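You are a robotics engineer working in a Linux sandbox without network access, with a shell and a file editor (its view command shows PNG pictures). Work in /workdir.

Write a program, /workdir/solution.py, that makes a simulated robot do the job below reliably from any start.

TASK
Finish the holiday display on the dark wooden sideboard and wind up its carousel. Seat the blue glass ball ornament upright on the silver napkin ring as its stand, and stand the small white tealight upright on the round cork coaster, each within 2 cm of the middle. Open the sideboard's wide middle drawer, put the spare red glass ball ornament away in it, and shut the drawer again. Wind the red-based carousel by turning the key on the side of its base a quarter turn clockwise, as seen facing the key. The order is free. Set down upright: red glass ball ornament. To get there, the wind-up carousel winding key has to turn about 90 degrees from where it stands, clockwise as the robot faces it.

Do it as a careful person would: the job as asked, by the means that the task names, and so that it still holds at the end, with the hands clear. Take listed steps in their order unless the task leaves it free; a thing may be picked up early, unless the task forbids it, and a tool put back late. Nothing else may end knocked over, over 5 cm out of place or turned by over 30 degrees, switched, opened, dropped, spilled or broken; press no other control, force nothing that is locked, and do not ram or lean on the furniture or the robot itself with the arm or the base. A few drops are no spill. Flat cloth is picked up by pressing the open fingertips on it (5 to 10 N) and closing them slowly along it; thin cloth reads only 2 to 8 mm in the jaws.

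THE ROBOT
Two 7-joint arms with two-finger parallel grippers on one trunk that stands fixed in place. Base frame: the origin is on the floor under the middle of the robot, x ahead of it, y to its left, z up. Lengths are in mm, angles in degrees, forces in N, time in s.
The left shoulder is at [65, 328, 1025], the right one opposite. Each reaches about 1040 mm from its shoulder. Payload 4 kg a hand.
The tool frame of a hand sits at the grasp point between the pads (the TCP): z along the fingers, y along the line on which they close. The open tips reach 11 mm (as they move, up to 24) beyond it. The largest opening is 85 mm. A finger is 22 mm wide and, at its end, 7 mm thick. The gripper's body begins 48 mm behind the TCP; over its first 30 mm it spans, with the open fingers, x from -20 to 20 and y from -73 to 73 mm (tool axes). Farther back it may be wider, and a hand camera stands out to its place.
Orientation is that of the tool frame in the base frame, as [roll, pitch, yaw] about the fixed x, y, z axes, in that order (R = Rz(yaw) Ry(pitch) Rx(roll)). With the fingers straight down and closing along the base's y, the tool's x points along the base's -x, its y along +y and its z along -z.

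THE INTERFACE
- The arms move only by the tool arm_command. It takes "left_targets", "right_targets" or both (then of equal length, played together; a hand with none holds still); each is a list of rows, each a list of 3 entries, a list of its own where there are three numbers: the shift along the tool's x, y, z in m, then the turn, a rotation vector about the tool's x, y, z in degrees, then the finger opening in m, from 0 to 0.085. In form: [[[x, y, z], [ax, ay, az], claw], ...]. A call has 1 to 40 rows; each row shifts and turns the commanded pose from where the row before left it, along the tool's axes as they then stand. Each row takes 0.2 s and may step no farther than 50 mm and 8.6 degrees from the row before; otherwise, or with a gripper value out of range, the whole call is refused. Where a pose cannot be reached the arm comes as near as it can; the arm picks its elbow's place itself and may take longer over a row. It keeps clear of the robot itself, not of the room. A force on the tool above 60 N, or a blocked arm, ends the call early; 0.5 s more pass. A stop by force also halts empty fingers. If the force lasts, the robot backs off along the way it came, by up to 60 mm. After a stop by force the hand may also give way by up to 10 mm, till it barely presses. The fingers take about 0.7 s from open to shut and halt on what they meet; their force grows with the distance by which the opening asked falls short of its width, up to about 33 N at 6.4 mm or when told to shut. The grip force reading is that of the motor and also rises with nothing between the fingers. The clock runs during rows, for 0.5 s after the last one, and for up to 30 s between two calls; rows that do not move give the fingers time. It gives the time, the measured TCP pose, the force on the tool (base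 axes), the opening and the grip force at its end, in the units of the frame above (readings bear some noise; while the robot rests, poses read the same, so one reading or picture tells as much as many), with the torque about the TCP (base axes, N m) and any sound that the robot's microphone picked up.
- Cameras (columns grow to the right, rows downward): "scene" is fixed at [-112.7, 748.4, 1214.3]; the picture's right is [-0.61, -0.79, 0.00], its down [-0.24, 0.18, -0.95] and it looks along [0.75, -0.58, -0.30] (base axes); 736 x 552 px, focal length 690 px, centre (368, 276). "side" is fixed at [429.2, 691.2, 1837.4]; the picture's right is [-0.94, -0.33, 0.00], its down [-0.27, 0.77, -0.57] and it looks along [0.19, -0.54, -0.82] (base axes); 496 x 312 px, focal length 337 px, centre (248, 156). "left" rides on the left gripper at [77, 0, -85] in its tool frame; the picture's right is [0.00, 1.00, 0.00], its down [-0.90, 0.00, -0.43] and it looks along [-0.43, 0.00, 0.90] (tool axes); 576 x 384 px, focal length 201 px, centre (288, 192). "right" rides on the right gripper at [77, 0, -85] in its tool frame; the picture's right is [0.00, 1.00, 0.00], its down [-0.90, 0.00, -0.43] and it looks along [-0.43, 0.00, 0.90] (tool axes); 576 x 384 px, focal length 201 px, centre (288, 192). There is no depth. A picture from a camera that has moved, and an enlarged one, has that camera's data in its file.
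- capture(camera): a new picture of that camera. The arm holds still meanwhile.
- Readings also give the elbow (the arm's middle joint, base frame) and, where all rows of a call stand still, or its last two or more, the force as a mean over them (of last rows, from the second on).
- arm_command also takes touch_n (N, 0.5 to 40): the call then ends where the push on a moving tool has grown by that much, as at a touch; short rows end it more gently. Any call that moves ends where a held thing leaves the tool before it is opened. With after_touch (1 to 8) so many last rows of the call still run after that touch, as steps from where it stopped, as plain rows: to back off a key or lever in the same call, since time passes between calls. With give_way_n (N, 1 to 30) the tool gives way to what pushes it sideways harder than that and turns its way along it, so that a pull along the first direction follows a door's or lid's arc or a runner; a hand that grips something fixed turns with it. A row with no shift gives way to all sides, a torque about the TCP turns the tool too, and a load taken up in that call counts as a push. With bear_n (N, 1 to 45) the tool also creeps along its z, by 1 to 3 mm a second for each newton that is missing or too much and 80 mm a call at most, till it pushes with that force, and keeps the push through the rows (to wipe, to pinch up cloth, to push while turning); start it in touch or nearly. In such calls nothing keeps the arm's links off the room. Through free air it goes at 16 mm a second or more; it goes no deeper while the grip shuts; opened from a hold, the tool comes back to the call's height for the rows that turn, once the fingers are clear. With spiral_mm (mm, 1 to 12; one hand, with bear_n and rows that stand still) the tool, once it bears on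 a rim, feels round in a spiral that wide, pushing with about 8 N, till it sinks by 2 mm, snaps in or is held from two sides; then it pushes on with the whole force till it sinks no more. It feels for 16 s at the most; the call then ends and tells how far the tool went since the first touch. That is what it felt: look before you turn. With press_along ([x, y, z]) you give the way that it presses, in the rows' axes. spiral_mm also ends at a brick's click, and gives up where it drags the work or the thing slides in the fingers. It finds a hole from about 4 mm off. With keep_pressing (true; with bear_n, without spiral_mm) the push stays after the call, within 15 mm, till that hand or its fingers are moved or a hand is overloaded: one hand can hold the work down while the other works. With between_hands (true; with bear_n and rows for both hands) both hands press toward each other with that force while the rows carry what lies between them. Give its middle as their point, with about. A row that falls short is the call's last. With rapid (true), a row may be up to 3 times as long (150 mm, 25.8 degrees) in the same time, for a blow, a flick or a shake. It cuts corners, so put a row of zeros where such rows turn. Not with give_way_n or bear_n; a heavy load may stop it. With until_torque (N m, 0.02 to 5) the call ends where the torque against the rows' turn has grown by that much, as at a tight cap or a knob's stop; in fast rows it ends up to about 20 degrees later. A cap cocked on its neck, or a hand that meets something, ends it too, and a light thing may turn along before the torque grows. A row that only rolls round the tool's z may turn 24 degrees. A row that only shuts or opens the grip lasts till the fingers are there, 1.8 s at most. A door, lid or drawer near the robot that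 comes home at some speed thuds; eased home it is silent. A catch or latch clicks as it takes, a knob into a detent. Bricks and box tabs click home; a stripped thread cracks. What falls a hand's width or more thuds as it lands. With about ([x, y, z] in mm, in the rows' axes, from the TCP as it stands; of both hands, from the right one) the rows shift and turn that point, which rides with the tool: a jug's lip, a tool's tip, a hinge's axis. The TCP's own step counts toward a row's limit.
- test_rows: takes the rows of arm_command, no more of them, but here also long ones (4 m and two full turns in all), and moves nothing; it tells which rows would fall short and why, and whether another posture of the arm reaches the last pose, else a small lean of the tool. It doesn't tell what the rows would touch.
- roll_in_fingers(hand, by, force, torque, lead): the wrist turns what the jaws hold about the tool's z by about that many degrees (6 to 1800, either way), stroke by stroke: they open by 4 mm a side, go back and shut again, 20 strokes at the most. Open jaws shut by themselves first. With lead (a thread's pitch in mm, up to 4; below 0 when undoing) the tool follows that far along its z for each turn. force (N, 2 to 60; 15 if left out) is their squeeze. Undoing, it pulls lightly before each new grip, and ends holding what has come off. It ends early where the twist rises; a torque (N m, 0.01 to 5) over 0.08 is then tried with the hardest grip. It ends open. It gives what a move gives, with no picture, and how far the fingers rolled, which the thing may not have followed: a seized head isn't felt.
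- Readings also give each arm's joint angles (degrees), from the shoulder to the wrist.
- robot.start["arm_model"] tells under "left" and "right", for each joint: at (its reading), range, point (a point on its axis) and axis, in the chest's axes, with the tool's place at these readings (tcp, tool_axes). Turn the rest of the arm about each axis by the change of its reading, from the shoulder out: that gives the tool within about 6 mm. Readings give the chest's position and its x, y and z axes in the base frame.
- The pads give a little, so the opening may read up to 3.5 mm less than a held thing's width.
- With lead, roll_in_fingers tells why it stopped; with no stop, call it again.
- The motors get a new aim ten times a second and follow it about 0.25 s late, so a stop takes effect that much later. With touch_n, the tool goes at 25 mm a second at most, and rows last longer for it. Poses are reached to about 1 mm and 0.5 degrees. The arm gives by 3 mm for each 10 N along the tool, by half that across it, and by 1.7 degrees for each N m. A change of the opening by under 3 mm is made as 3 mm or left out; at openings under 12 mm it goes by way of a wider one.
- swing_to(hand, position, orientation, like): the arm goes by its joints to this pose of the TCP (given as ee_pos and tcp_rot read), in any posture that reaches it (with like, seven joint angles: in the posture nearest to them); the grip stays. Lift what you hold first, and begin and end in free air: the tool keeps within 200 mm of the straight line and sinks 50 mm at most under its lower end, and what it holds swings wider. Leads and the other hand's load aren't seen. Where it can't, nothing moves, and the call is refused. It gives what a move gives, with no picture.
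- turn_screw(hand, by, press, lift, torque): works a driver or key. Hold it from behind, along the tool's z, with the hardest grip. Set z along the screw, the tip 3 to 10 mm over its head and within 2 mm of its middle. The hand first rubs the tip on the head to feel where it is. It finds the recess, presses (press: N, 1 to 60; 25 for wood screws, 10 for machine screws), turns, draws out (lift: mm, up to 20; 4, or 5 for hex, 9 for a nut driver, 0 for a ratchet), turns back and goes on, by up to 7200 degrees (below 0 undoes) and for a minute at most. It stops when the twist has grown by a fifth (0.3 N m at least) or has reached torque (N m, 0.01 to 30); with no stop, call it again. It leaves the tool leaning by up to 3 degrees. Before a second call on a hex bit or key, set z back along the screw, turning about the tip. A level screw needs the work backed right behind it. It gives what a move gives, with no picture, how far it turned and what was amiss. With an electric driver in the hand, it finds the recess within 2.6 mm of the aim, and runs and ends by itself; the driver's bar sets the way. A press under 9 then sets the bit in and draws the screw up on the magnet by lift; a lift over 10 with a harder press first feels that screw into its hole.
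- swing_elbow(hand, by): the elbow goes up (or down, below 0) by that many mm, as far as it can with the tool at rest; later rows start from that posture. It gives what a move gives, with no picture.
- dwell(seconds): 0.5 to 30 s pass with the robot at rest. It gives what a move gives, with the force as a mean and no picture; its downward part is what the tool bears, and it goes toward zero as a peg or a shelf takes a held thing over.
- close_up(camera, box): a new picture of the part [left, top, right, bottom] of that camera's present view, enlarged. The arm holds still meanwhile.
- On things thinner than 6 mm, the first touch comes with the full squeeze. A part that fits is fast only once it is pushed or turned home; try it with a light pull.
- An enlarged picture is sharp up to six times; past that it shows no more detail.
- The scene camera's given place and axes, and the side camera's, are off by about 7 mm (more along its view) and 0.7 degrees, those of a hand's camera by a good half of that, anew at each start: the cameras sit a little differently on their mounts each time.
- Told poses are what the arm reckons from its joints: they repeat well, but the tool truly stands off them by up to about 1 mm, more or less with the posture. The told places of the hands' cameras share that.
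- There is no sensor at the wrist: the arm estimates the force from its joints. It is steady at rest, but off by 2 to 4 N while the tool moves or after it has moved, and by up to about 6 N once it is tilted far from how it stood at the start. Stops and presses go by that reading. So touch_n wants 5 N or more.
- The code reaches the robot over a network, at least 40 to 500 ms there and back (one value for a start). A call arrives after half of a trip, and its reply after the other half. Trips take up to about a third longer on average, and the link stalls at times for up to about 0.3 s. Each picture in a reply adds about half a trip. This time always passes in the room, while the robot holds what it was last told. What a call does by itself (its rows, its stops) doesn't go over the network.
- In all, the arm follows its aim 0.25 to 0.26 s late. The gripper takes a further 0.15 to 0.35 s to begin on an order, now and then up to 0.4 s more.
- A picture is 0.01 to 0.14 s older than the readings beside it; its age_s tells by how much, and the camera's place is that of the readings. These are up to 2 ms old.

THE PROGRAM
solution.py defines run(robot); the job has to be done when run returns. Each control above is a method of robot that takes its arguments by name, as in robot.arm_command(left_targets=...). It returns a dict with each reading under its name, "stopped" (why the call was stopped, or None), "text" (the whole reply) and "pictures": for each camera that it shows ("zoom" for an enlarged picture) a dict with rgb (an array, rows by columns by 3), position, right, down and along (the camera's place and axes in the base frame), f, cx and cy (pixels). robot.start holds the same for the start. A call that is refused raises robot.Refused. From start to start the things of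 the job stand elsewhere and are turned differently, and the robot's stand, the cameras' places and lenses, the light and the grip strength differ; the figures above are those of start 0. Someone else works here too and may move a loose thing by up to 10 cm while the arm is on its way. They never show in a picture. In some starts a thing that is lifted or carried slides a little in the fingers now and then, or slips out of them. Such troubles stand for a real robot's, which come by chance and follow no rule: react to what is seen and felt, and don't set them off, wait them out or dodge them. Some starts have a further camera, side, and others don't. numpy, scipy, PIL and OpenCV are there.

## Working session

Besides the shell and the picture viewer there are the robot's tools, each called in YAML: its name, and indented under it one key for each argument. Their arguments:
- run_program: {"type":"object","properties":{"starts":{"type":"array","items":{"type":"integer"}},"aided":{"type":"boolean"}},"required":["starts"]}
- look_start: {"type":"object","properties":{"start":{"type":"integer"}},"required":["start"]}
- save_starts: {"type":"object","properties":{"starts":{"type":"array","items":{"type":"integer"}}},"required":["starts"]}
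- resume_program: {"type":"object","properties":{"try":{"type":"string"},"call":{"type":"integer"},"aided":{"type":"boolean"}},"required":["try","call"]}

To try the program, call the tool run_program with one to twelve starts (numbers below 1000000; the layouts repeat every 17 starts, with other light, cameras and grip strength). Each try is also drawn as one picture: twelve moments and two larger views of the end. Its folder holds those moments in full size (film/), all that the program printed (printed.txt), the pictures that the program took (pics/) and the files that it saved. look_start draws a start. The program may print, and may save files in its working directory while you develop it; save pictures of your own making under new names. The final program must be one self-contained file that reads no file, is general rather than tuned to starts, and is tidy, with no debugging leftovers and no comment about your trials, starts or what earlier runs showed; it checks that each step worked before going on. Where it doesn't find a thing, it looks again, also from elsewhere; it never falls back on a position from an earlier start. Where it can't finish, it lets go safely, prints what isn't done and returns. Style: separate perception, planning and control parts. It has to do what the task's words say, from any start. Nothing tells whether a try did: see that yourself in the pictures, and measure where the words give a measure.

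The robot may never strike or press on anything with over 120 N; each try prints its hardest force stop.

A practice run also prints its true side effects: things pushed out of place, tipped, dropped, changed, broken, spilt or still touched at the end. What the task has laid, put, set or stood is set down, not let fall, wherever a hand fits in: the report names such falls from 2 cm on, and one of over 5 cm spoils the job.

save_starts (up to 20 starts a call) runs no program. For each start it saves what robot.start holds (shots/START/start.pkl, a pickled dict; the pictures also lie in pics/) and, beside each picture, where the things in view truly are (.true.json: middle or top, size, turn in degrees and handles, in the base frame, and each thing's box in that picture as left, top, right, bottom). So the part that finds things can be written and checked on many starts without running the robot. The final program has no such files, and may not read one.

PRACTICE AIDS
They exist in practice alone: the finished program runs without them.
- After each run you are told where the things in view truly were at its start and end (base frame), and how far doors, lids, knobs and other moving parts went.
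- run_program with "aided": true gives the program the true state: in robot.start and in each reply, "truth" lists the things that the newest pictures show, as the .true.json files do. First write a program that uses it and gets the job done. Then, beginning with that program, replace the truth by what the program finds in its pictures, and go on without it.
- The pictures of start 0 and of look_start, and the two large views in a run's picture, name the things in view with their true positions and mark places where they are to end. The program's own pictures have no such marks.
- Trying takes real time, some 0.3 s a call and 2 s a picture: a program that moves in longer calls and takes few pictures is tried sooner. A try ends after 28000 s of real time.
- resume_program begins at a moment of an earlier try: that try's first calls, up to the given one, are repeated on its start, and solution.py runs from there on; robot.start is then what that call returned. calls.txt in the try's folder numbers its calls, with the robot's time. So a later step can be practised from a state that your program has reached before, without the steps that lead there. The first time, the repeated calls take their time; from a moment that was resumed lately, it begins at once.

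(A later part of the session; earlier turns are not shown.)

```bash
cd /workdir && cat src/14_things.py src/16_parts.py
```

```text
SEARCH_STEP = 2.0


@dataclass
class Sighting:
    place: np.ndarray
    score: float


def rim_outline(kind, toward_eye, count):
    if kind.ball:
        radius = kind.rims[0]
        return circle(radius / np.sqrt(1 - radius ** 2 / (toward_eye @ toward_eye)), toward_eye, count)
    return np.concatenate([circle(radius, UP, count) for radius in kind.rims])


def looks_like(view, kind, places):
    """How well the colour and shade around each place fit a thing, from 0 to 1."""
    def around(image, shares):
        spots = np.concatenate([circle(share * kind.radius, UP, 10)[:, 0] for share in shares])
        return view.read(image, places[..., None, :] + spots)

    colour = view.colour(kind.colour)
    fit = ramp(around(colour, (0.4, 0.7)).mean(axis=-1), 0.25, 0.65)
    if kind in (RING, TEALIGHT):
        grey = view.rgb.mean(axis=2, dtype=np.float32) + 10
        inside = around(grey, (0.25, 0.55))
        outside = around(grey, (1.3, 1.7))
        if kind is TEALIGHT:
            ratio = np.quantile(inside, 0.2, axis=-1) / (np.quantile(outside, 0.2, axis=-1) + 1)
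            return fit * ramp(ratio, 0.95, 1.15)
        ratio = np.quantile(inside, 0.3, axis=-1) / (around(grey, (0.85, 1.5)).max(axis=-1) + 1)
        return fit * ramp(ratio, 0.8, 0.6)
    return fit if kind.ball else fit * ramp(around(colour, (1.5, 1.7)).mean(axis=-1), 1.3, 0.3)


def sight(view, kind, near, reach):
    """Exact place of a thing's rims within `reach` of a place, at that place's height."""
    step = max(0.6, reach / 10)
    places = near + lattice(span(reach, step), span(reach, step), [0]).reshape(-1, 3)
    scores = match_at(view, rim_outline(kind, view.position - near, 36), places, step)
    rough = places[scores.argmax()]
    outline = rim_outline(kind, view.position - rough, 72)
    found, match = snap([view], lambda xy_size: xy_size[2] * outline + at_height(xy_size, near[2]),
                        [*rough[:2], 1.0], np.array([3.0, 3.0, 0.01]))
    place = at_height(found, near[2])
    return Sighting(place, match / max(view.sees(outline[:, 0] + place).mean(), 0.4))


def search(view, kind, places, step=SEARCH_STEP):
    """The likeliest sightings of a thing among a grid of places."""
    likely = looks_like(view, kind, places[::2, ::2]) * view.sees(places[::2, ::2])
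    scores = np.kron(likely, np.ones((2, 2)))[:places.shape[0], :places.shape[1]]
    for band in np.array_split(np.arange(places.shape[1]), 12):
        worth = (scores > 0) & np.isin(np.arange(places.shape[1]), band)
        if worth.any():
            outline = rim_outline(kind, view.position - places[worth].mean(axis=0), 24)
            scores[worth] *= match_at(view, outline, places[worth], step)
    peaks = (scores > 0.15) & (scores == ndimage.maximum_filter(scores, int(2 * kind.radius / step)))
    found = [sight(view, kind, place, 4.0) for place in places[peaks][np.argsort(-scores[peaks])[:3]]]
    return [Sighting(seen.place, seen.score * looks_like(view, kind, seen.place)) for seen in found]


def find_standing_points(first, second):
    """Points on whatever stands on the top, by matching two pictures taken a little apart."""
    def box(image):
        return cv2.blur(image, (7, 7))

    rows, columns = first.rgb.shape[:2]
    pixels = lattice(np.arange(rows) + 0.5, np.arange(columns) + 0.5)[..., ::-1]
    rays = first.rays(pixels)
    drop = (rays / np.minimum(rays[..., 2:], -0.05)).astype(np.float32)
    one, two = (cv2.GaussianBlur(np.log(v.rgb.mean(axis=2, dtype=np.float32) + 25), (0, 0), 0.7)
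                for v in (first, second))
    variance = box(one * one) - box(one) ** 2
    levels = np.arange(TOP - 12, TOP + 200, 4.0)
    likeness = []
    for z in levels:
        seen = second.read(two, first.position + drop * (z - first.position[2]))
        both = box(one * seen) - box(one) * box(seen)
        likeness.append(box(2 * both / (variance + box(seen * seen) - box(seen) ** 2 + 2e-4)))
    likeness = np.array(likeness)
    best, height = likeness.max(axis=0), levels[likeness.argmax(axis=0)]
    rival = np.where(np.abs(levels[:, None, None] - height) > 20, likeness, -1).max(axis=0)
    points = first.position + drop * (height - first.position[2])[..., None]
    sure = (best > 0.8) & (1 - best < 0.5 * (1 - rival)) & (height > TOP + 18)
    sure &= first.sees(points) & second.sees(points)
    return points[ndimage.binary_erosion(sure, np.ones((5, 5)))]


def find_clutter(board, first, second):
    """Columns of points for all that stands on the top."""
    points = find_standing_points(first, second)
    points = points[np.abs(board.local(points)[:, 0] - FREE_DEPTH / 2) < FREE_DEPTH / 2 - 10]
    tops = np.unique(np.round(points / 8), axis=0) * 8
    columns = (tops[:, None] - np.arange(0, 200, 8)[:, None] * UP).reshape(-1, 3)
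    return np.unique(columns[columns[:, 2] >= TOP], axis=0)
def find_axis(view, centre):
    """Direction from the middle of an ornament to its cap, by that cap and the white band round its waist."""
    def standing_out(image, size):
        near = cv2.GaussianBlur(image, (0, 0), size * view.scale(centre))
        return (near - cv2.GaussianBlur(near, (0, 0), 2 * size * view.scale(centre))) * (1 - view.hidden)

    toward_eye = unit(view.position - centre)
    axes = np.concatenate([circle(np.sin(off), toward_eye, 4 + int(180 * np.sin(off)))[:, 0] + np.cos(off) * toward_eye
                           for off in np.radians(np.arange(1, 180, 2))])
    across = unit(np.cross(axes, toward_eye))[:, None]
    around = np.radians(span(72, 6))[:, None]
    waists = centre + BAND_RADIUS * (np.cos(around) * np.cross(across, axes[:, None]) + np.sin(around) * across)
    white = ramp(standing_out(view.rgb.min(axis=2).astype(np.float32) / 255, 0.7), -0.05, 0.2)
    caps = view.read(standing_out(view.colour("gilt"), 3.5), centre + CAP_DISTANCE * axes) - 0.03
    return axes[np.argmax(view.read(white, waists).mean(axis=1) + 2 * caps * ramp(axes @ toward_eye, -0.4, 0.0))]


def find_pull(view, board, opening, reach):
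    """Sighting of the middle of the pull's bar, by the plate behind it."""
    def local_grid(step):
        return lattice(span(reach, step) - opening, span(50, step), [0]).reshape(-1, 3) + PULL

    corners = np.array([(0, y, z) for y, z in PLATE_HALF]) + PLATES[0] - PULL
    plate = np.concatenate([polyline(corners * [1, side, 1], 2.0) for side in (1, -1)]) @ board.axes.T
    inside = 0.7 * plate[::6, 0] + 0.3 * plate[:, 0].mean(axis=0)
    places = board.base(local_grid(1.5))
    brassy = ramp(view.read(view.colour("gilt"), places[:, None] + inside).mean(axis=1), -0.3, 0.4)
    best = np.argmax(brassy * match_at(view, plate[::2], places, 1.5))
    place, score = snap([view], lambda p: plate + p, places[best], np.array([3.0, 3.0, 0.1]))
    return Sighting(place, score * brassy[best])


def find_bare_floor(view, board, opening):
    """Spots on the open drawer's floor that have room for an ornament."""
    back = np.arange(-60, FRONT + DRAWER_WALL + 55 - opening, -15)
    spots = board.base(lattice(back, span(DRAWER_HALF_WIDTH - 60, 20), [DRAWER_FLOOR]).reshape(-1, 3))
    around = np.concatenate([circle(radius, UP, 16)[:, 0] for radius in (8, 20, 34)])
    bare = view.read(view.colour("wood") * (1 - view.hidden), spots[:, None] + around)
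    return spots[(bare > 0.3).mean(axis=1) > 0.97]


def trim_outline(toward_eye):
    rings = np.concatenate([circle(radius, UP, 90) + z * UP for radius, z in TRIMS])
    return rings[unit(rings[:, 0] * [1, 1, 0]) @ unit(toward_eye * [1, 1, 0]) > 0.5]


def sight_carousel(view, places, step):
    """The likeliest of some places for the carousel, by its red base with two gold rings."""
    toward_eye = unit((view.position - places) * [1, 1, 0])
    wall = np.stack([places + 70 * toward_eye @ turn(UP, angle) + z * UP
                     for angle in span(60, 15) for z in (18, 27, 36)], axis=1)
    colour = ramp(view.read(view.colour("wine"), wall).mean(axis=1), 0.25, 0.6)
    if not colour.any():
        return Sighting(places[0], 0.0)
    places, colour = places[colour > 0], colour[colour > 0]
    trims = trim_outline(view.position - np.average(places, axis=0, weights=colour ** 2))
    scores = colour * match_at(view, trims, places, step)
    return Sighting(places[scores.argmax()], scores.max())


def hub_outline(key, eye):
    out = -heading(key.yaw)
    rims = np.concatenate([circle(radius, out, 40) + distance * out for distance, radius in HUB])
    return np.concatenate([turned_outline(eye, key.point(0), out, HUB), rims[rims[:, 0, 2] > 2] + key.point(0)])


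def crank_outline(key, eye):
    out = -heading(key.yaw)
    return np.concatenate([turned_outline(eye, key.on_arm(0, KEY_ARM), out, KNOB),
                           circle(KNOB[-1][1], out, 16) + key.on_arm(KNOB[-1][0], KEY_ARM),
                           polyline([key.on_arm(KNOB[0][0], *corner) for corner in CRANK], 1.2)])


def fit_key(view, near, reach, angles):
    """The key that fits a picture best, within reach of a guess and at about one of some angles."""
    def model(parameters):
        key = Key(at_height(parameters, TOP), near.yaw, parameters[2])
        hub_sides = turned_outline(view.position, key.point(0), -heading(key.yaw), HUB)
        return np.concatenate([hub_sides, crank_outline(key, view.position)])

    shifts = lattice(span(reach, 1.0), span(reach, 1.0), [0]).reshape(-1, 3)
    hub_top = np.array([near.point(out, right, 7) for out in (73, 77) for right in (-5, 0, 5)])
    brassy = ramp(view.read(view.colour("gilt"), hub_top + shifts[:, None]).mean(axis=1), -0.2, 0.4)
    hubs = brassy * match_at(view, hub_outline(near, view.position), shifts, 1.0)
    likely = np.argsort(-hubs)[:60]
    cranks = np.array([match_at(view, crank_outline(Key(near.carousel, near.yaw, angle), view.position),
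                               shifts[likely], 1.0) for angle in angles])
    turned, shifted = np.unravel_index(np.argmax(cranks + hubs[likely]), cranks.shape)
    start = [*(near.carousel + shifts[likely[shifted]])[:2], angles[turned]]
    found, match = snap([view], model, start, np.array([2.0, 2.0, 10.0]))
    return Key(at_height(found, TOP), near.yaw, found[2]), match
```

```bash
cd /workdir && cat src/20_model.py src/24_plan.py
```

```text
# ======================================================================================
# Planning
# ======================================================================================

WIDE_OPEN = 85.0
EYE = np.array([77.0, 0.0, -85.0])
PAD_HALF_WIDTH, PAD_THICKNESS = 11.0, 6.5


def hand_axes(yaw, pitch, roll=0.0):
    """Axes of a hand that leans `pitch` from straight down toward `yaw`, its camera on top."""
    return turn(UP, yaw) @ turn([0, 1, 0], 180 - pitch) @ turn(UP, 180 + roll)


def fingertip(gap):
    """How far the tips reach beyond the TCP."""
    return np.interp(gap, [0, 22, 60, 85], [24, 23.4, 19, 11.25])


def hand_spheres(gap):
    """A hand as spheres (x, y, z, radius) in its tool frame."""
    half, tip = gap / 2, fingertip(gap)
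    finger = [(x, half + 3.3, tip - 3.5, 4) for x in (-7.5, 0, 7.5)]
    finger += [(x, half + 6, tip - back, 7) for x in (-4.5, 4.5) for back in (13, 23, 33)]
    finger += [(0, half + 14, tip - 45, 14), (0, half / 2 + 34, -48, 17), (0, 53, -68, 20),
               (0, 20, -68, 22), (0, 48, -92, 22), (55, 25, -150, 25)]
    body = [(-38, 0, -100, 22), (81, 0, -100, 22), (52, 0, -112, 20), (0, 0, -120, 42),
            (0, 0, -160, 48), (0, 0, -210, 55), (0, 0, -260, 55), (0, 0, -310, 60)]
    return np.concatenate([finger, np.array(finger) * [1, -1, 1, 1], body])


def spheres_at(poses, spheres):
    return np.concatenate([np.c_[pose.apply(spheres[:, :3]), spheres[:, 3]] for pose in poses])


def way_through(poses, shift=25.0, angle=8.0):
    return poses[:1] + [step for a, b in itertools.pairwise(poses) for step in a.steps_to(b, shift, angle)]


class Limb:
    """Kinematics of one arm."""

    def __init__(self, start, side):
        model = start["arm_model"][side]
        chest = Pose(np.array(start["chest position"]), np.array(start["chest axes"]).T)
        self.limits = np.array(model["range"], float)
        self.tool = Pose(chest.apply(model["tcp"]), chest.R @ np.array(model["tool_axes"]).T)
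        self.points, self.axes = chest.apply(model["point"]), unit(model["axis"]) @ chest.R.T
        self.tool, self.points, self.axes = self.forward(-np.array(model["at"]))
        self.shoulder = at_height(self.points[0], self.points[1, 2])
        self.upper, self.fore, self.hand = np.diff([*self.points[1::2, 2], self.tool.p[2]])

    def forward(self, joints):
        """The tool's pose, and a point on and the direction of each joint's axis."""
        moved, points, axes = Pose(np.zeros(3), np.eye(3)), [], []
        for point, axis, angle in zip(self.points, self.axes, joints):
            points.append(moved.apply(point))
            axes.append(moved.R @ axis)
            R = moved.R @ turn(axis, angle)
            moved = Pose(points[-1] - R @ point, R)
        return Pose(moved.apply(self.tool.p), moved.R @ self.tool.R), np.array(points), np.array(axes)

    def stretch(self, poses):
        """From 0, where the wrist is at an easy distance in all poses, to 1, where it is out of reach."""
        distances = [np.linalg.norm(pose.backed(self.hand).p - self.shoulder) for pose in poses]
        full = self.upper + self.fore
        return max(ramp(max(distances), full - 90, full - 12), ramp(min(distances), 330, 262))

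    def margin(self, postures):
        return np.minimum(postures - self.limits[:, 0], self.limits[:, 1] - postures).min()

    def postures(self, pose, swivel):
        """Joint angles that reach a pose with the elbow swung `swivel` from its highest place."""
        def both_ways(R):
            a, b, c = Rotation.from_matrix(R).as_euler("ZYZ", degrees=True)
            return (a, b, c), (a + 180, -b, c + 180)

        to_wrist = pose.backed(self.hand).p - self.shoulder
        distance, along = np.linalg.norm(to_wrist), unit(to_wrist)
        foot = (self.upper ** 2 - self.fore ** 2 + distance ** 2) / (2 * distance)
        if abs(foot) >= self.upper:
            return []
        outward = turn(along, swivel) @ unit(UP - along * along[2])
        to_elbow = foot * along + np.sqrt(self.upper ** 2 - foot ** 2) * outward
        upper, fore = unit(to_elbow), unit(to_wrist - to_elbow)
        hinge = unit(np.cross(upper, fore))
        upper_axes, fore_axes = (np.column_stack([np.cross(hinge, z), hinge, z]) for z in (upper, fore))
        found = [(np.r_[first, angle_between(upper, fore), last] * np.sign(self.axes.sum(axis=1)) + 180) % 360 - 180
                 for first in both_ways(upper_axes) for last in both_ways(fore_axes.T @ pose.R @ self.tool.R.T)]
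        return [joints for joints in found if self.margin(joints) > 3 and abs(joints[2]) <= 90]

    def follow(self, joints, poses):
        """The postures along a way, when the joints move as little as they can."""
        postures = []
        for pose in poses:
            for _ in range(2):
                tool, points, axes = self.forward(joints)
                error = np.r_[(pose.p - tool.p) / 1000, tool.R @ np.radians(tool.rotation_to(pose))]
                jacobian = np.vstack([np.cross(axes, tool.p - points).T / 1000, axes.T])
                step = jacobian.T @ np.linalg.solve(jacobian @ jacobian.T + 1e-5 * np.eye(6), error)
                joints = joints + np.degrees(step)
            postures.append(joints)
        return np.array(postures)

    def link_spheres(self, joints):
        tool, _, axes = self.forward(joints)
        wrist = tool.backed(self.hand).p
        elbow = self.shoulder + self.upper * axes[2] * np.sign(self.axes[2, 2])
        centres = np.concatenate([np.linspace(self.shoulder, elbow, 6)[3:], np.linspace(elbow, wrist, 6)[1:]])
        return np.c_[centres, np.full(len(centres), 60.0)]

    def spheres(self, joints, gap):
        return np.concatenate([self.link_spheres(joints), spheres_at([self.forward(joints)[0]], hand_spheres(gap))])


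class Obstacles:
    """Everything that an arm has to keep clear of."""
    # The robot's own platform, mast and two arm bases
    ROBOT = np.array([[(-300, -472, 0), (160, 472, 740)], [(-90, -30, 0), (-15, 30, 1900)],
                      [(15, 285, 0), (105, 375, 1025)], [(15, -375, 0), (105, -285, 1025)]], float)

    def __init__(self, scene, without=(), other_arm=None):
        self.board, self.other_arm = scene.board, other_arm
        self.boxes = np.array(self._furniture(scene), float)
        self.cylinders = [(*place[:2], place[2] - kind.level + kind.height, kind.radius)
                          for kind, place in scene.places.items() if kind not in without]
        if scene.carousel is not None:
            self.cylinders.append((*scene.carousel[:2], TOP + CAROUSEL_HEIGHT, CAROUSEL_RADIUS))
            if Key not in without:
                self.cylinders.append((*Key(scene.carousel, scene.board.yaw, 0).point(100)[:2], TOP + 48, 32))
        self.clutter = KDTree(np.zeros((0, 3)) if scene.clutter is None else scene.clutter)

    @staticmethod
    def _furniture(scene):
        face, inner = FRONT - scene.opening, DRAWER_HALF_WIDTH
        boxes = [[(0, -HALF_LENGTH, TOP - 25), (900, HALF_LENGTH, TOP)],
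                 [(FRONT, -HALF_LENGTH, 0), (900, HALF_LENGTH, TOP)],
                 [(FREE_DEPTH, -2000, 0), (900, 2000, 2500)],
                 [(face, -inner - 32, 670), (face + DRAWER_WALL, inner + 32, DRAWER_RIM)],
                 [(face, -inner, 670), (FRONT, inner, DRAWER_FLOOR)],
                 [(face, inner, 670), (FRONT, inner + DRAWER_WALL, DRAWER_RIM)],
                 [(face, -inner - DRAWER_WALL, 670), (FRONT, -inner, DRAWER_RIM)],
                 [(face - FRONT - 3, -32, PULL[2] - 4), (face, 32, PULL[2] + 14)]]
        if scene.clutter is None:
            boxes.append([(50, -HALF_LENGTH, 0), (900, HALF_LENGTH, TOP + CAROUSEL_HEIGHT)])
        return boxes

    @staticmethod
    def _from_boxes(points, boxes):
        beyond = np.maximum(boxes[:, 0] - points[:, None], points[:, None] - boxes[:, 1])
        return np.linalg.norm(np.maximum(beyond, 0), axis=2).min(axis=1)

    def clearance(self, spheres, pads_may_touch=False):
        """The least gap between some spheres and any obstacle."""
        centres, radii = spheres[:, :3], spheres[:, 3]
        gaps = [self._from_boxes(self.board.local(centres), self.boxes),
                self._from_boxes(centres, self.ROBOT) + 15,
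                self.clutter.query(centres, distance_upper_bound=130)[0] - 12]
        if pads_may_touch:
            gaps[0][radii < 8] = np.inf
        if self.other_arm is not None:
            gaps.append((cdist(centres, self.other_arm[:, :3]) - self.other_arm[:, 3]).min(axis=1))
        for x, y, top, radius in self.cylinders:
            gaps.append(np.hypot(np.maximum(flat_distance(centres, (x, y, 0)) - radius, 0),
                                 np.maximum(centres[:, 2] - top, 0)))
        return (np.min(gaps, axis=0) - radii).min()


HOVER, LIFT, PULL_STANDOFF = 80.0, 16.0, 35.0
PULL_GAP, KEY_GAP = 22.0, 50.0
REST = {"left": Pose(np.array([400.0, 460.0, 1250.0]), hand_axes(0, 30)),
        "right": Pose(np.array([400.0, -380.0, 1250.0]), hand_axes(0, 30))}


@dataclass
class Plan:
    """Poses for one hand to go through in straight lines, and the arm's posture at the first."""
    side: str
    gap: float
    poses: list
    cost: float
    posture: np.ndarray = None


def open_gap(kind):
    return 2 * kind.radius + 17


def load_spheres(kind):
    """A hand together with the thing that it holds."""
    return np.vstack([hand_spheres(2 * kind.radius), [0, 0, 0 if kind.ball else 15, kind.radius]])


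def grasp_pose(kind, place, R):
    """A ball is held at its middle, a low thing with the pads' lowest corners just off the ground."""
    if kind.ball:
        return Pose(place - 1.5 * UP, R)
    tip = fingertip(2 * kind.radius)
    lowest = tip * R[2, 2] - PAD_HALF_WIDTH * abs(R[2, 0])
    return Pose(at_height(place - R @ [-3, 0, tip - 6], place[2] - kind.level + 2.5 - lowest), R)


def resting_tilt(tilt):
    return RESTING_TILTS[np.abs(np.subtract.outer(tilt, RESTING_TILTS)).argmin(axis=-1)]


def key_pose(key, R, angle, back=False):
    """The hand with a corner of its right pad behind the knob at an angle, or with its left pad
    ahead of it. The pad lies on top of the knob at first and slips round to its side."""
    radius, arm = 12.4, np.radians(angle)
    around = np.radians(np.interp(angle, [15, 75], [0, 90]))
    right = KEY_ARM * np.cos(arm) + radius * np.sin(around) - np.interp(angle, [0, 15], [4, 0])
    up = -KEY_ARM * np.sin(arm) + radius * np.cos(around) - np.interp(angle, [70, 85], [0, 3])
    if back:
        right += KEY_GAP - 2 * radius
    return Pose(key.point(114, right, up) - R @ [-PAD_HALF_WIDTH, KEY_GAP / 2, fingertip(KEY_GAP)], R)


def way_off_pull(grip, board, opening):
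    """From the drawer's pull back, and up into free air."""
    ready = grip.backed(PULL_STANDOFF)
    return [ready, ready.shifted(board.axes @ [min(opening - 100, 0), 0, 140])]


def cramped(clearance):
    """Cost of working this close to an obstacle."""
    return np.inf if clearance < 0 else 12 * ramp(clearance, 28, 0) ** 2


class Planner:
    def __init__(self, scene, arms):
        self.scene, self.arms = scene, arms

    def _obstacles(self, side, scene=None):
        other = next(arm for arm in self.arms.values() if arm.side != side)
        resting = other.limb.postures(REST[other.side], 0)[0]
        return Obstacles(scene or self.scene, other_arm=other.limb.spheres(resting, WIDE_OPEN))

    def _drafts(self, gap, poses, cost):
        for arm in [arm for arm in self.arms.values() if arm.load] or self.arms.values():
            stretch = arm.limb.stretch(poses)
            if stretch < 1 and cost < np.inf:
                yield Plan(arm.side, gap, poses, cost + 3 * stretch ** 2 + 1.0 * arm.resting)

    def _strain(self, arm, joints, way, obstacles):
        """Cost of following a way from a posture: joints near their ends, a straight wrist, a long swing."""
        postures = arm.limb.follow(joints, way)
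        margin = arm.limb.margin(postures)
        links = np.concatenate([arm.limb.link_spheres(posture) for posture in postures[::2]])
        if margin < 2 or obstacles.clearance(links) < 20:
            return np.inf
        straight = ramp(np.abs(postures[:, 5]).min(), 24, 4) if len(way) > 1 else 0
        return 3 * ramp(margin, 14, 2) ** 2 + 3 * straight ** 2 + np.abs(joints - arm.joints).max() / 200

    def _complete(self, drafts, count=5, scene=None):
        """The best few of some drafts, each with the posture that suits it best."""
        obstacles = {side: self._obstacles(side, scene) for side in self.arms}
        plans = []
        for plan in itertools.islice(drafts, 40):
            arm, way = self.arms[plan.side], way_through(plan.poses, 60, 14)
            options = [(self._strain(arm, joints, way, obstacles[plan.side]) + (swivel / 55) ** 2, joints)
                       for swivel in span(45, 22.5) for joints in arm.limb.postures(way[0], swivel)]
            strain, plan.posture = min(options, key=lambda option: option[0], default=(np.inf, None))
            plan.cost += strain
            if strain < np.inf:
                plans.append(plan)
            if len(plans) == count:
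                break
        return by_cost(plans)

    def rest(self, side):
        for plan in self._complete([Plan(side, WIDE_OPEN, [REST[side]], 0.0)]):
            return plan
        raise Failed(f"the {side} arm has no room to rest")

    def views(self, target, radius, yaw, slope, distance):
        """Plans to see the surroundings of a target from about a distance, along a yaw and down a slope."""
        wanted = hand_axes(yaw, 90 - slope)[:, 2]
        spare = max(24 - np.degrees(np.arctan(radius / distance)), 0)
        drafts = []
        for aside, pitch in itertools.product(span(75, 15), range(12, 73, 6)):
            R = hand_axes(yaw + aside, pitch)
            for below, farther in itertools.product({6 - spare, 6, 6 + spare}, (1.0, 1.25, 1.6)):
                sightline = R @ turn([0, -1, 0], below)[:, 2]
                cost = (angle_between(sightline, wanted) / 14) ** 2 + (aside / 45) ** 2 + 4 * (farther - 1)
                drafts += self._drafts(WIDE_OPEN, [Pose(target - farther * distance * sightline - R @ EYE, R)], cost)
        obstacles, hand = Obstacles(self.scene), hand_spheres(WIDE_OPEN)
        return self._complete(draft for draft in by_cost(drafts)
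                              if obstacles.clearance(spheres_at(draft.poses, hand)) > 35)

    def pulls(self, opening):
        """Plans to pinch the drawer's pull from above and below, and to slide the drawer."""
        board = self.scene.board
        bar = board.base(PULL - [self.scene.opening, 0, 0])
        travel = (self.scene.opening - opening) * board.axes[:, 0]
        obstacles, hand = Obstacles(self.scene), hand_spheres(PULL_GAP)
        drafts = []
        for dip, slant, roll in itertools.product((10, 15, 20, 25), span(50, 10), (-90, 90)):
            dipped = board.axes @ turn([0, 1, 0], dip)
            R = dipped @ hand_axes(slant, 90, roll)
            overhang = (PULL_GAP / 2 + PAD_THICKNESS) * np.sin(np.radians(dip))
            bite = (FRONT - 1.5 - overhang) / dipped[:, 0].dot(board.axes[:, 0])
            corner = PAD_HALF_WIDTH * abs(np.sin(np.radians(slant)))
            grip = Pose(bar + (bite - corner) * dipped[:, 0], R).backed(fingertip(0))
            slid = grip.shifted(travel)
            poses = way_off_pull(grip, board, self.scene.opening)[::-1] + [grip, slid] + way_off_pull(slid, board, opening)
            room = obstacles.clearance(spheres_at([grip], hand), pads_may_touch=True)
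            drafts += self._drafts(PULL_GAP, poses, cramped(room + 10) + ((dip - 14) / 10) ** 2 + (slant / 45) ** 2)
        return self._complete(by_cost(drafts), count=8, scene=replace(self.scene, opening=0.0))

    def key_pushes(self, key, goal):
        """Plans to come down on the knob and to push it round to an angle."""
        obstacles, hand = Obstacles(self.scene, without=(Key,)), hand_spheres(KEY_GAP)
        drafts = []
        for pitch in range(33, 61, 3):
            first, last = (key_pose(key, hand_axes(key.yaw, pitch), angle) for angle in (key.angle, goal))
            room = obstacles.clearance(spheres_at([first, last], hand), pads_may_touch=True)
            drafts += self._drafts(KEY_GAP, [first.backed(70), first, last],
                                   cramped(room) / 4 + ((pitch - 50) / 15) ** 2)
        return self._complete(by_cost(drafts))

    def _descents(self, kind, places, obstacles, pitch, roll=0.0):
        """Drafts to come straight down to a thing at one of some places, the cheapest first."""
        hand, drafts = hand_spheres(open_gap(kind)), []
        for place, aside in itertools.product(places, span(100, 10)):
            pose = grasp_pose(kind, place, hand_axes(self.scene.board.yaw + aside, pitch, roll))
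            above = pose.at_height(max(pose.p[2], TOP) + HOVER)
            room = obstacles.clearance(spheres_at(way_through([pose, above], 50), hand), pads_may_touch=not roll)
            drafts += self._drafts(open_gap(kind), [above, pose, above], cramped(room) + (aside / 90) ** 2)
        return by_cost(drafts)

    def transfers(self, kind, goals, stand=None):
        """Plans to pick a thing up from above and to set it down at one of some places."""
        at_pick, at_put = (Obstacles(self.scene, without) for without in ([kind], [kind, stand]))
        drafts = []
        for pitch in range(25, 61, 5):
            picks = self._descents(kind, [self.scene.places[kind]], at_pick, pitch)
            puts = self._descents(kind, goals, at_put, pitch)
            for side in self.arms:
                best = [[end for end in options if end.side == side][:12] for options in (picks, puts)]
                pairs = [Plan(side, pick.gap, pick.poses + put.poses,
                              pick.cost + put.cost + ((pitch - 42) / 18) ** 2 + effort(pick.poses[0], put.poses[0]))
                         for pick, put in itertools.product(*best)]
                drafts += by_cost(pairs)[:3]
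        return self._complete(by_cost(drafts), count=8)

    def deliveries(self, kind, stand, R):
        """Plans to set a held thing on a stand, the hand leaning as with the axes R."""
        obstacles, pitch = Obstacles(self.scene, [kind, stand]), angle_between(R[:, 2], -UP)
        return self._complete(self._descents(kind, [self.scene.seat(kind, stand)], obstacles, pitch))

    def turning_spots(self, kind):
        """Where an ornament lies and, if that is on the top, a roomy spot near the front edge."""
        board, place = self.scene.board, self.scene.places[kind]
        spots = board.base(lattice([65.0], board.local(place)[1] + span(200, 20), [TOP + kind.level]).reshape(-1, 3))
        rooms = np.minimum(self.scene.room_at(spots, but=kind), Obstacles(self.scene).clutter.query(spots)[0])
        best = np.argmax(np.minimum(rooms, 120) - flat_distance(spots, place) / 10)
        return [place] + [spots[best]] * bool(self.scene.ground(place) == TOP and rooms[best] > 2 * kind.radius)

    def rightings(self, kind, spots):
        """Plans to lift an ornament that lies tilted, turn it toward upright and set it down on one of some spots."""
        def ends(places):
            return [end for pitch, roll in itertools.product(range(0, 71, 7), span(36, 12))
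                    for end in self._descents(kind, places, obstacles, pitch, roll)]

        obstacles, axis, drafts = Obstacles(self.scene, [kind]), self.scene.axes[kind], []
        picks, puts = ends([self.scene.places[kind]]), ends(spots)
        hands = np.array([put.poses[0].R for put in puts])
        for pick in picks:
            R = pick.poses[0].R
            tilts = angle_between(hands @ R.T @ axis, UP)
            costs = (np.array([put.cost if put.side == pick.side else np.inf for put in puts]) + pick.cost
                     + tilts / 6 + ((tilts - resting_tilt(tilts)) / 5) ** 2 + np.sum((hands - R) ** 2, axis=(1, 2)))
            costs[tilts > angle_between(axis, UP) - 15] = np.inf
            if abs(axis @ R[:, 1]) < 0.8 and costs.min() < np.inf:
                drafts.append(Plan(pick.side, pick.gap, pick.poses + puts[costs.argmin()].poses, costs.min()))
        return self._complete(by_cost(drafts), count=8)

    def carry(self, kind, start, end):
        """The lowest way, up, across and down, that takes a held thing clear of everything."""
        obstacles, load = Obstacles(self.scene, without=(kind,)), load_spheres(kind)
        lowest = max(start.p[2], end.p[2])
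        ways = [[start.at_height(z), end.at_height(z)] for z in np.arange(lowest, max(lowest, TOP) + 150, 6)]
        rooms = np.array([obstacles.clearance(spheres_at(way_through(way, 15), load)) for way in ways])
        return ways[np.argmax(np.minimum(rooms, 10))] + [end]

    def peek(self, arm, stand, over):
        """A pose near `over` from which the camera sees enough of a stand past the thing in the hand."""
        obstacles, load = Obstacles(self.scene, without=(arm.load,)), load_spheres(arm.load)
        rim = self.scene.places[stand] + circle(stand.rims[0], UP, 24)[:, 0]

        def cost(pose):
            rays, centres = unit(pose.inverse(rim) - EYE), load[:, :3] - EYE
            behind = np.linalg.norm(np.cross(rays[:, None], centres), axis=2) < 1.1 * load[:, 3] + 2
            hidden = (behind & (rays @ centres.T > 30)).any(axis=1) | (rays[:, 2] < 0.7)
            return (30 * ramp(hidden.mean(), 0.3, 0.7) + 8 * ramp(self.scene.board.local(pose.p)[0], 50, 0)
                    + 60 * ramp(obstacles.clearance(spheres_at([pose], load)), 8, -4)
                    + 30 * arm.limb.stretch([pose]) ** 8
                    + (flat_distance(arm.pose.p, pose.p) + 3 * np.linalg.norm(pose.p - over.p)) / 100)

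        return min((over.shifted(offset + rise * UP) for radius in (25, 40, 55, 70, 90) for rise in (0, 50)
                    for offset in circle(radius, UP, 18)[:, 0]), key=cost)

    def route(self, arm, goal, refused=()):
        """Postures through which an arm can swing to a posture, that one included, without some refused swings."""
        limb, start, obstacles = arm.limb, arm.joints, self._obstacles(arm.side)

        def nearest(pose, joints):
            found = [posture for swivel in span(45, 15) for posture in limb.postures(pose, swivel)]
            return sorted(found, key=lambda posture: np.linalg.norm(posture - joints))[:1]

        def above(joints):
            pose = limb.forward(joints)[0]
            return [nearest(pose.at_height(z).shifted(-back * self.scene.board.axes[:, 0]), joints)
                    for z, back in ((pose.p[2] + 80, 0), (TOP + 170, 0), (TOP + 300, 0), (TOP + 300, 80))
                    if z > pose.p[2]]

        def clear(postures):
            rooms = [obstacles.clearance(limb.spheres(posture, arm.gap)) for posture in postures]
            track = np.array([limb.forward(posture)[0].p for posture in postures])
            astray = cdist(track, np.linspace(track[0], track[-1], 20)).min(axis=1).max()
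            from_ends = cdist(track, track[[0, -1]])
            wanted = np.minimum((from_ends / 5 + [rooms[0] - 3, rooms[-1] - 3]).min(axis=1), 35)
            return (rooms >= wanted).all() and astray < 185 and track[:, 2].min() > track[[0, -1], 2].min() - 42

        @functools.cache
        def leg(first, second, splits=1):
            """One swing or, where that bulges too far, two shorter ones."""
            if (all(np.abs(np.r_[first, second] - swing).max() > 8 for swing in refused)
                    and clear(np.linspace(first, second, 4 + int(np.abs(np.subtract(first, second)).max() / 4)))):
                return [np.array(second)]
            middle = np.mean([first, second], axis=0)
            a, b, halfway = (limb.forward(posture)[0] for posture in (first, second, middle))
            for between in [middle] + nearest(Pose((a.p + b.p) / 2, halfway.R), middle) if splits else ():
                halves = leg(first, tuple(between), splits - 1), leg(tuple(between), second, splits - 1)
                if all(halves):
                    return halves[0] + halves[1]
            return []

        options = [[start] + first + middle + last + [goal] for first in [[]] + above(start)
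                   for middle in ([], nearest(REST[arm.side], np.zeros(7))) for last in [[]] + above(goal)]
        for stops in sorted(options, key=lambda stops: sum(25 + np.abs(np.diff(stops, axis=0)).max(axis=1))):
            pairs = list(itertools.pairwise(map(tuple, stops)))
            if all(leg(*pair) for pair in pairs):
                return [posture for pair in pairs for posture in leg(*pair)]
        raise Failed(f"there is no clear way for the {arm.side} arm")


def by_cost(plans):
    return sorted(plans, key=lambda plan: plan.cost)


def effort(start, end):
    return np.linalg.norm(end.p - start.p) / 400 + (np.linalg.norm(start.rotation_to(end)) / 80) ** 2
```

```bash
cd /workdir && cat src/30_control.py
```

```text
# ======================================================================================
# Control
# ======================================================================================

class Arm:
    """One arm with its fingers and its camera."""
    MOST_ROWS = 40

    def __init__(self, robot, side):
        self.robot, self.side, self.reading = robot, side, robot.start
        self.limb = Limb(robot.start, side)
        self.gap, self.load, self.resting = WIDE_OPEN, None, False
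        self.mount_error = np.zeros(6)
        self._camera = View(robot.start["pictures"][side])
        self._camera.position, self._camera.axes = (self.pose.inverse(self._camera.position),
                                                    self.pose.R.T @ self._camera.axes)

    def _read(self, name):
        return np.array(self.reading[f"{self.side}_{name}"], float)

    @property
    def pose(self):
        return Pose(self._read("ee_pos"), Rotation.from_euler("xyz", self._read("tcp_rot"), degrees=True).as_matrix())

    @property
    def joints(self):
        return self._read("joint angles")

    @property
    def opening(self):
        return float(self._read("finger_gap"))

    @property
    def squeeze(self):
        return float(self._read("finger_force"))

    @property
    def holds(self):
        return self.squeeze > 3 and self.opening > self.gap + 1.2

    def _call(self, control, **arguments):
        try:
            self.reading = {**self.reading, **getattr(self.robot, control)(**arguments)}
        except self.robot.Refused as refusal:
            raise Refused(f"{control} was refused: {refusal}") from refusal
        return self.reading

    def _rows(self, poses, shift, angle):
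        return [[(a.inverse(b.p) / 1000).tolist(), a.rotation_to(b).tolist(), self.gap / 1000]
                for a, b in itertools.pairwise(way_through([self.pose] + poses, shift, angle))]

    def _play(self, rows, **options):
        """Run rows; False if they were stopped."""
        for first in range(0, len(rows), self.MOST_ROWS):
            targets = {f"{self.side}_targets": rows[first:first + self.MOST_ROWS]}
            if self._call("arm_command", **targets, **options)["stopped"]:
                return False
        return True

    def can_follow(self, poses):
        rows = self._rows(poses, 100, 30)[:self.MOST_ROWS]
        return not rows or "fall short" not in self.robot.test_rows(**{f"{self.side}_targets": rows})["text"]

    def feel(self, poses, shift, **options):
        """Go through poses as far as the options allow; True if nothing ended the move early."""
        return self._play(self._rows(poses, shift, 5.0), **options)

    def move(self, poses, shift=16.0, **options):
        if not self.feel(poses, shift, **options):
            raise Failed(f"the {self.side} hand was {self.reading['stopped']}")
        if np.linalg.norm(self.pose.p - poses[-1].p) > 6:
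            raise Failed(f"the {self.side} hand fell short of its aim")

    def grip(self, gap):
        if gap != self.gap:
            self.gap = gap
            self._play([[[0, 0, 0], [0, 0, 0], gap / 1000]])

    def swing(self, posture, pose=None):
        pose = pose or self.limb.forward(posture)[0]
        self.resting = False
        self._call("swing_to", hand=self.side, position=pose.p.tolist(), like=posture.tolist(),
                   orientation=Rotation.from_matrix(pose.R).as_euler("xyz", degrees=True).tolist())
        if self.reading["stopped"]:
            raise Failed(f"the {self.side} arm's swing ended early: {self.reading['stopped']}")

    def calibrate(self):
        """Find how the camera sits on its mount, from the look of the open fingers."""
        picture = self._call("close_up", camera=self.side, box=[153, 180, 423, 360])["pictures"]["zoom"]
        error, match = find_mount_error(View(picture), self.pose, self.opening)
        if match > 0.5:
            self.mount_error = error

    def faces(self, target):
        """Whether a point is in the camera's view."""
        return bool(self._camera.sees(self.pose.inverse(target)))

    def look(self, target=None, radius=None, at_load=False):
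        """A view from the hand's camera: all of it, or the surroundings of a target enlarged."""
        if target is None:
            view = View(self._call("capture", camera=self.side)["pictures"][self.side])
        else:
            point, size = self.pose.inverse(target) - self.mount_error[:3], np.array(self._camera.rgb.shape[1::-1])
            half = size * min(radius * self._camera.scale(point) / size[1], 0.5)
            middle = np.clip(self._camera.project(point), half, size - half)
            box = np.r_[middle - half, middle + half].tolist()
            view = View(self._call("close_up", camera=self.side, box=box)["pictures"]["zoom"])
        R = self.pose.R
        view.position += R @ self.mount_error[:3]
        view.axes = R @ turn(self.mount_error[3:], 1) @ R.T @ view.axes
        hand = load_spheres(self.load) if self.load and not at_load else hand_spheres(self.opening)
        view.hide_behind(spheres_at([self.pose], hand))
        return view
```

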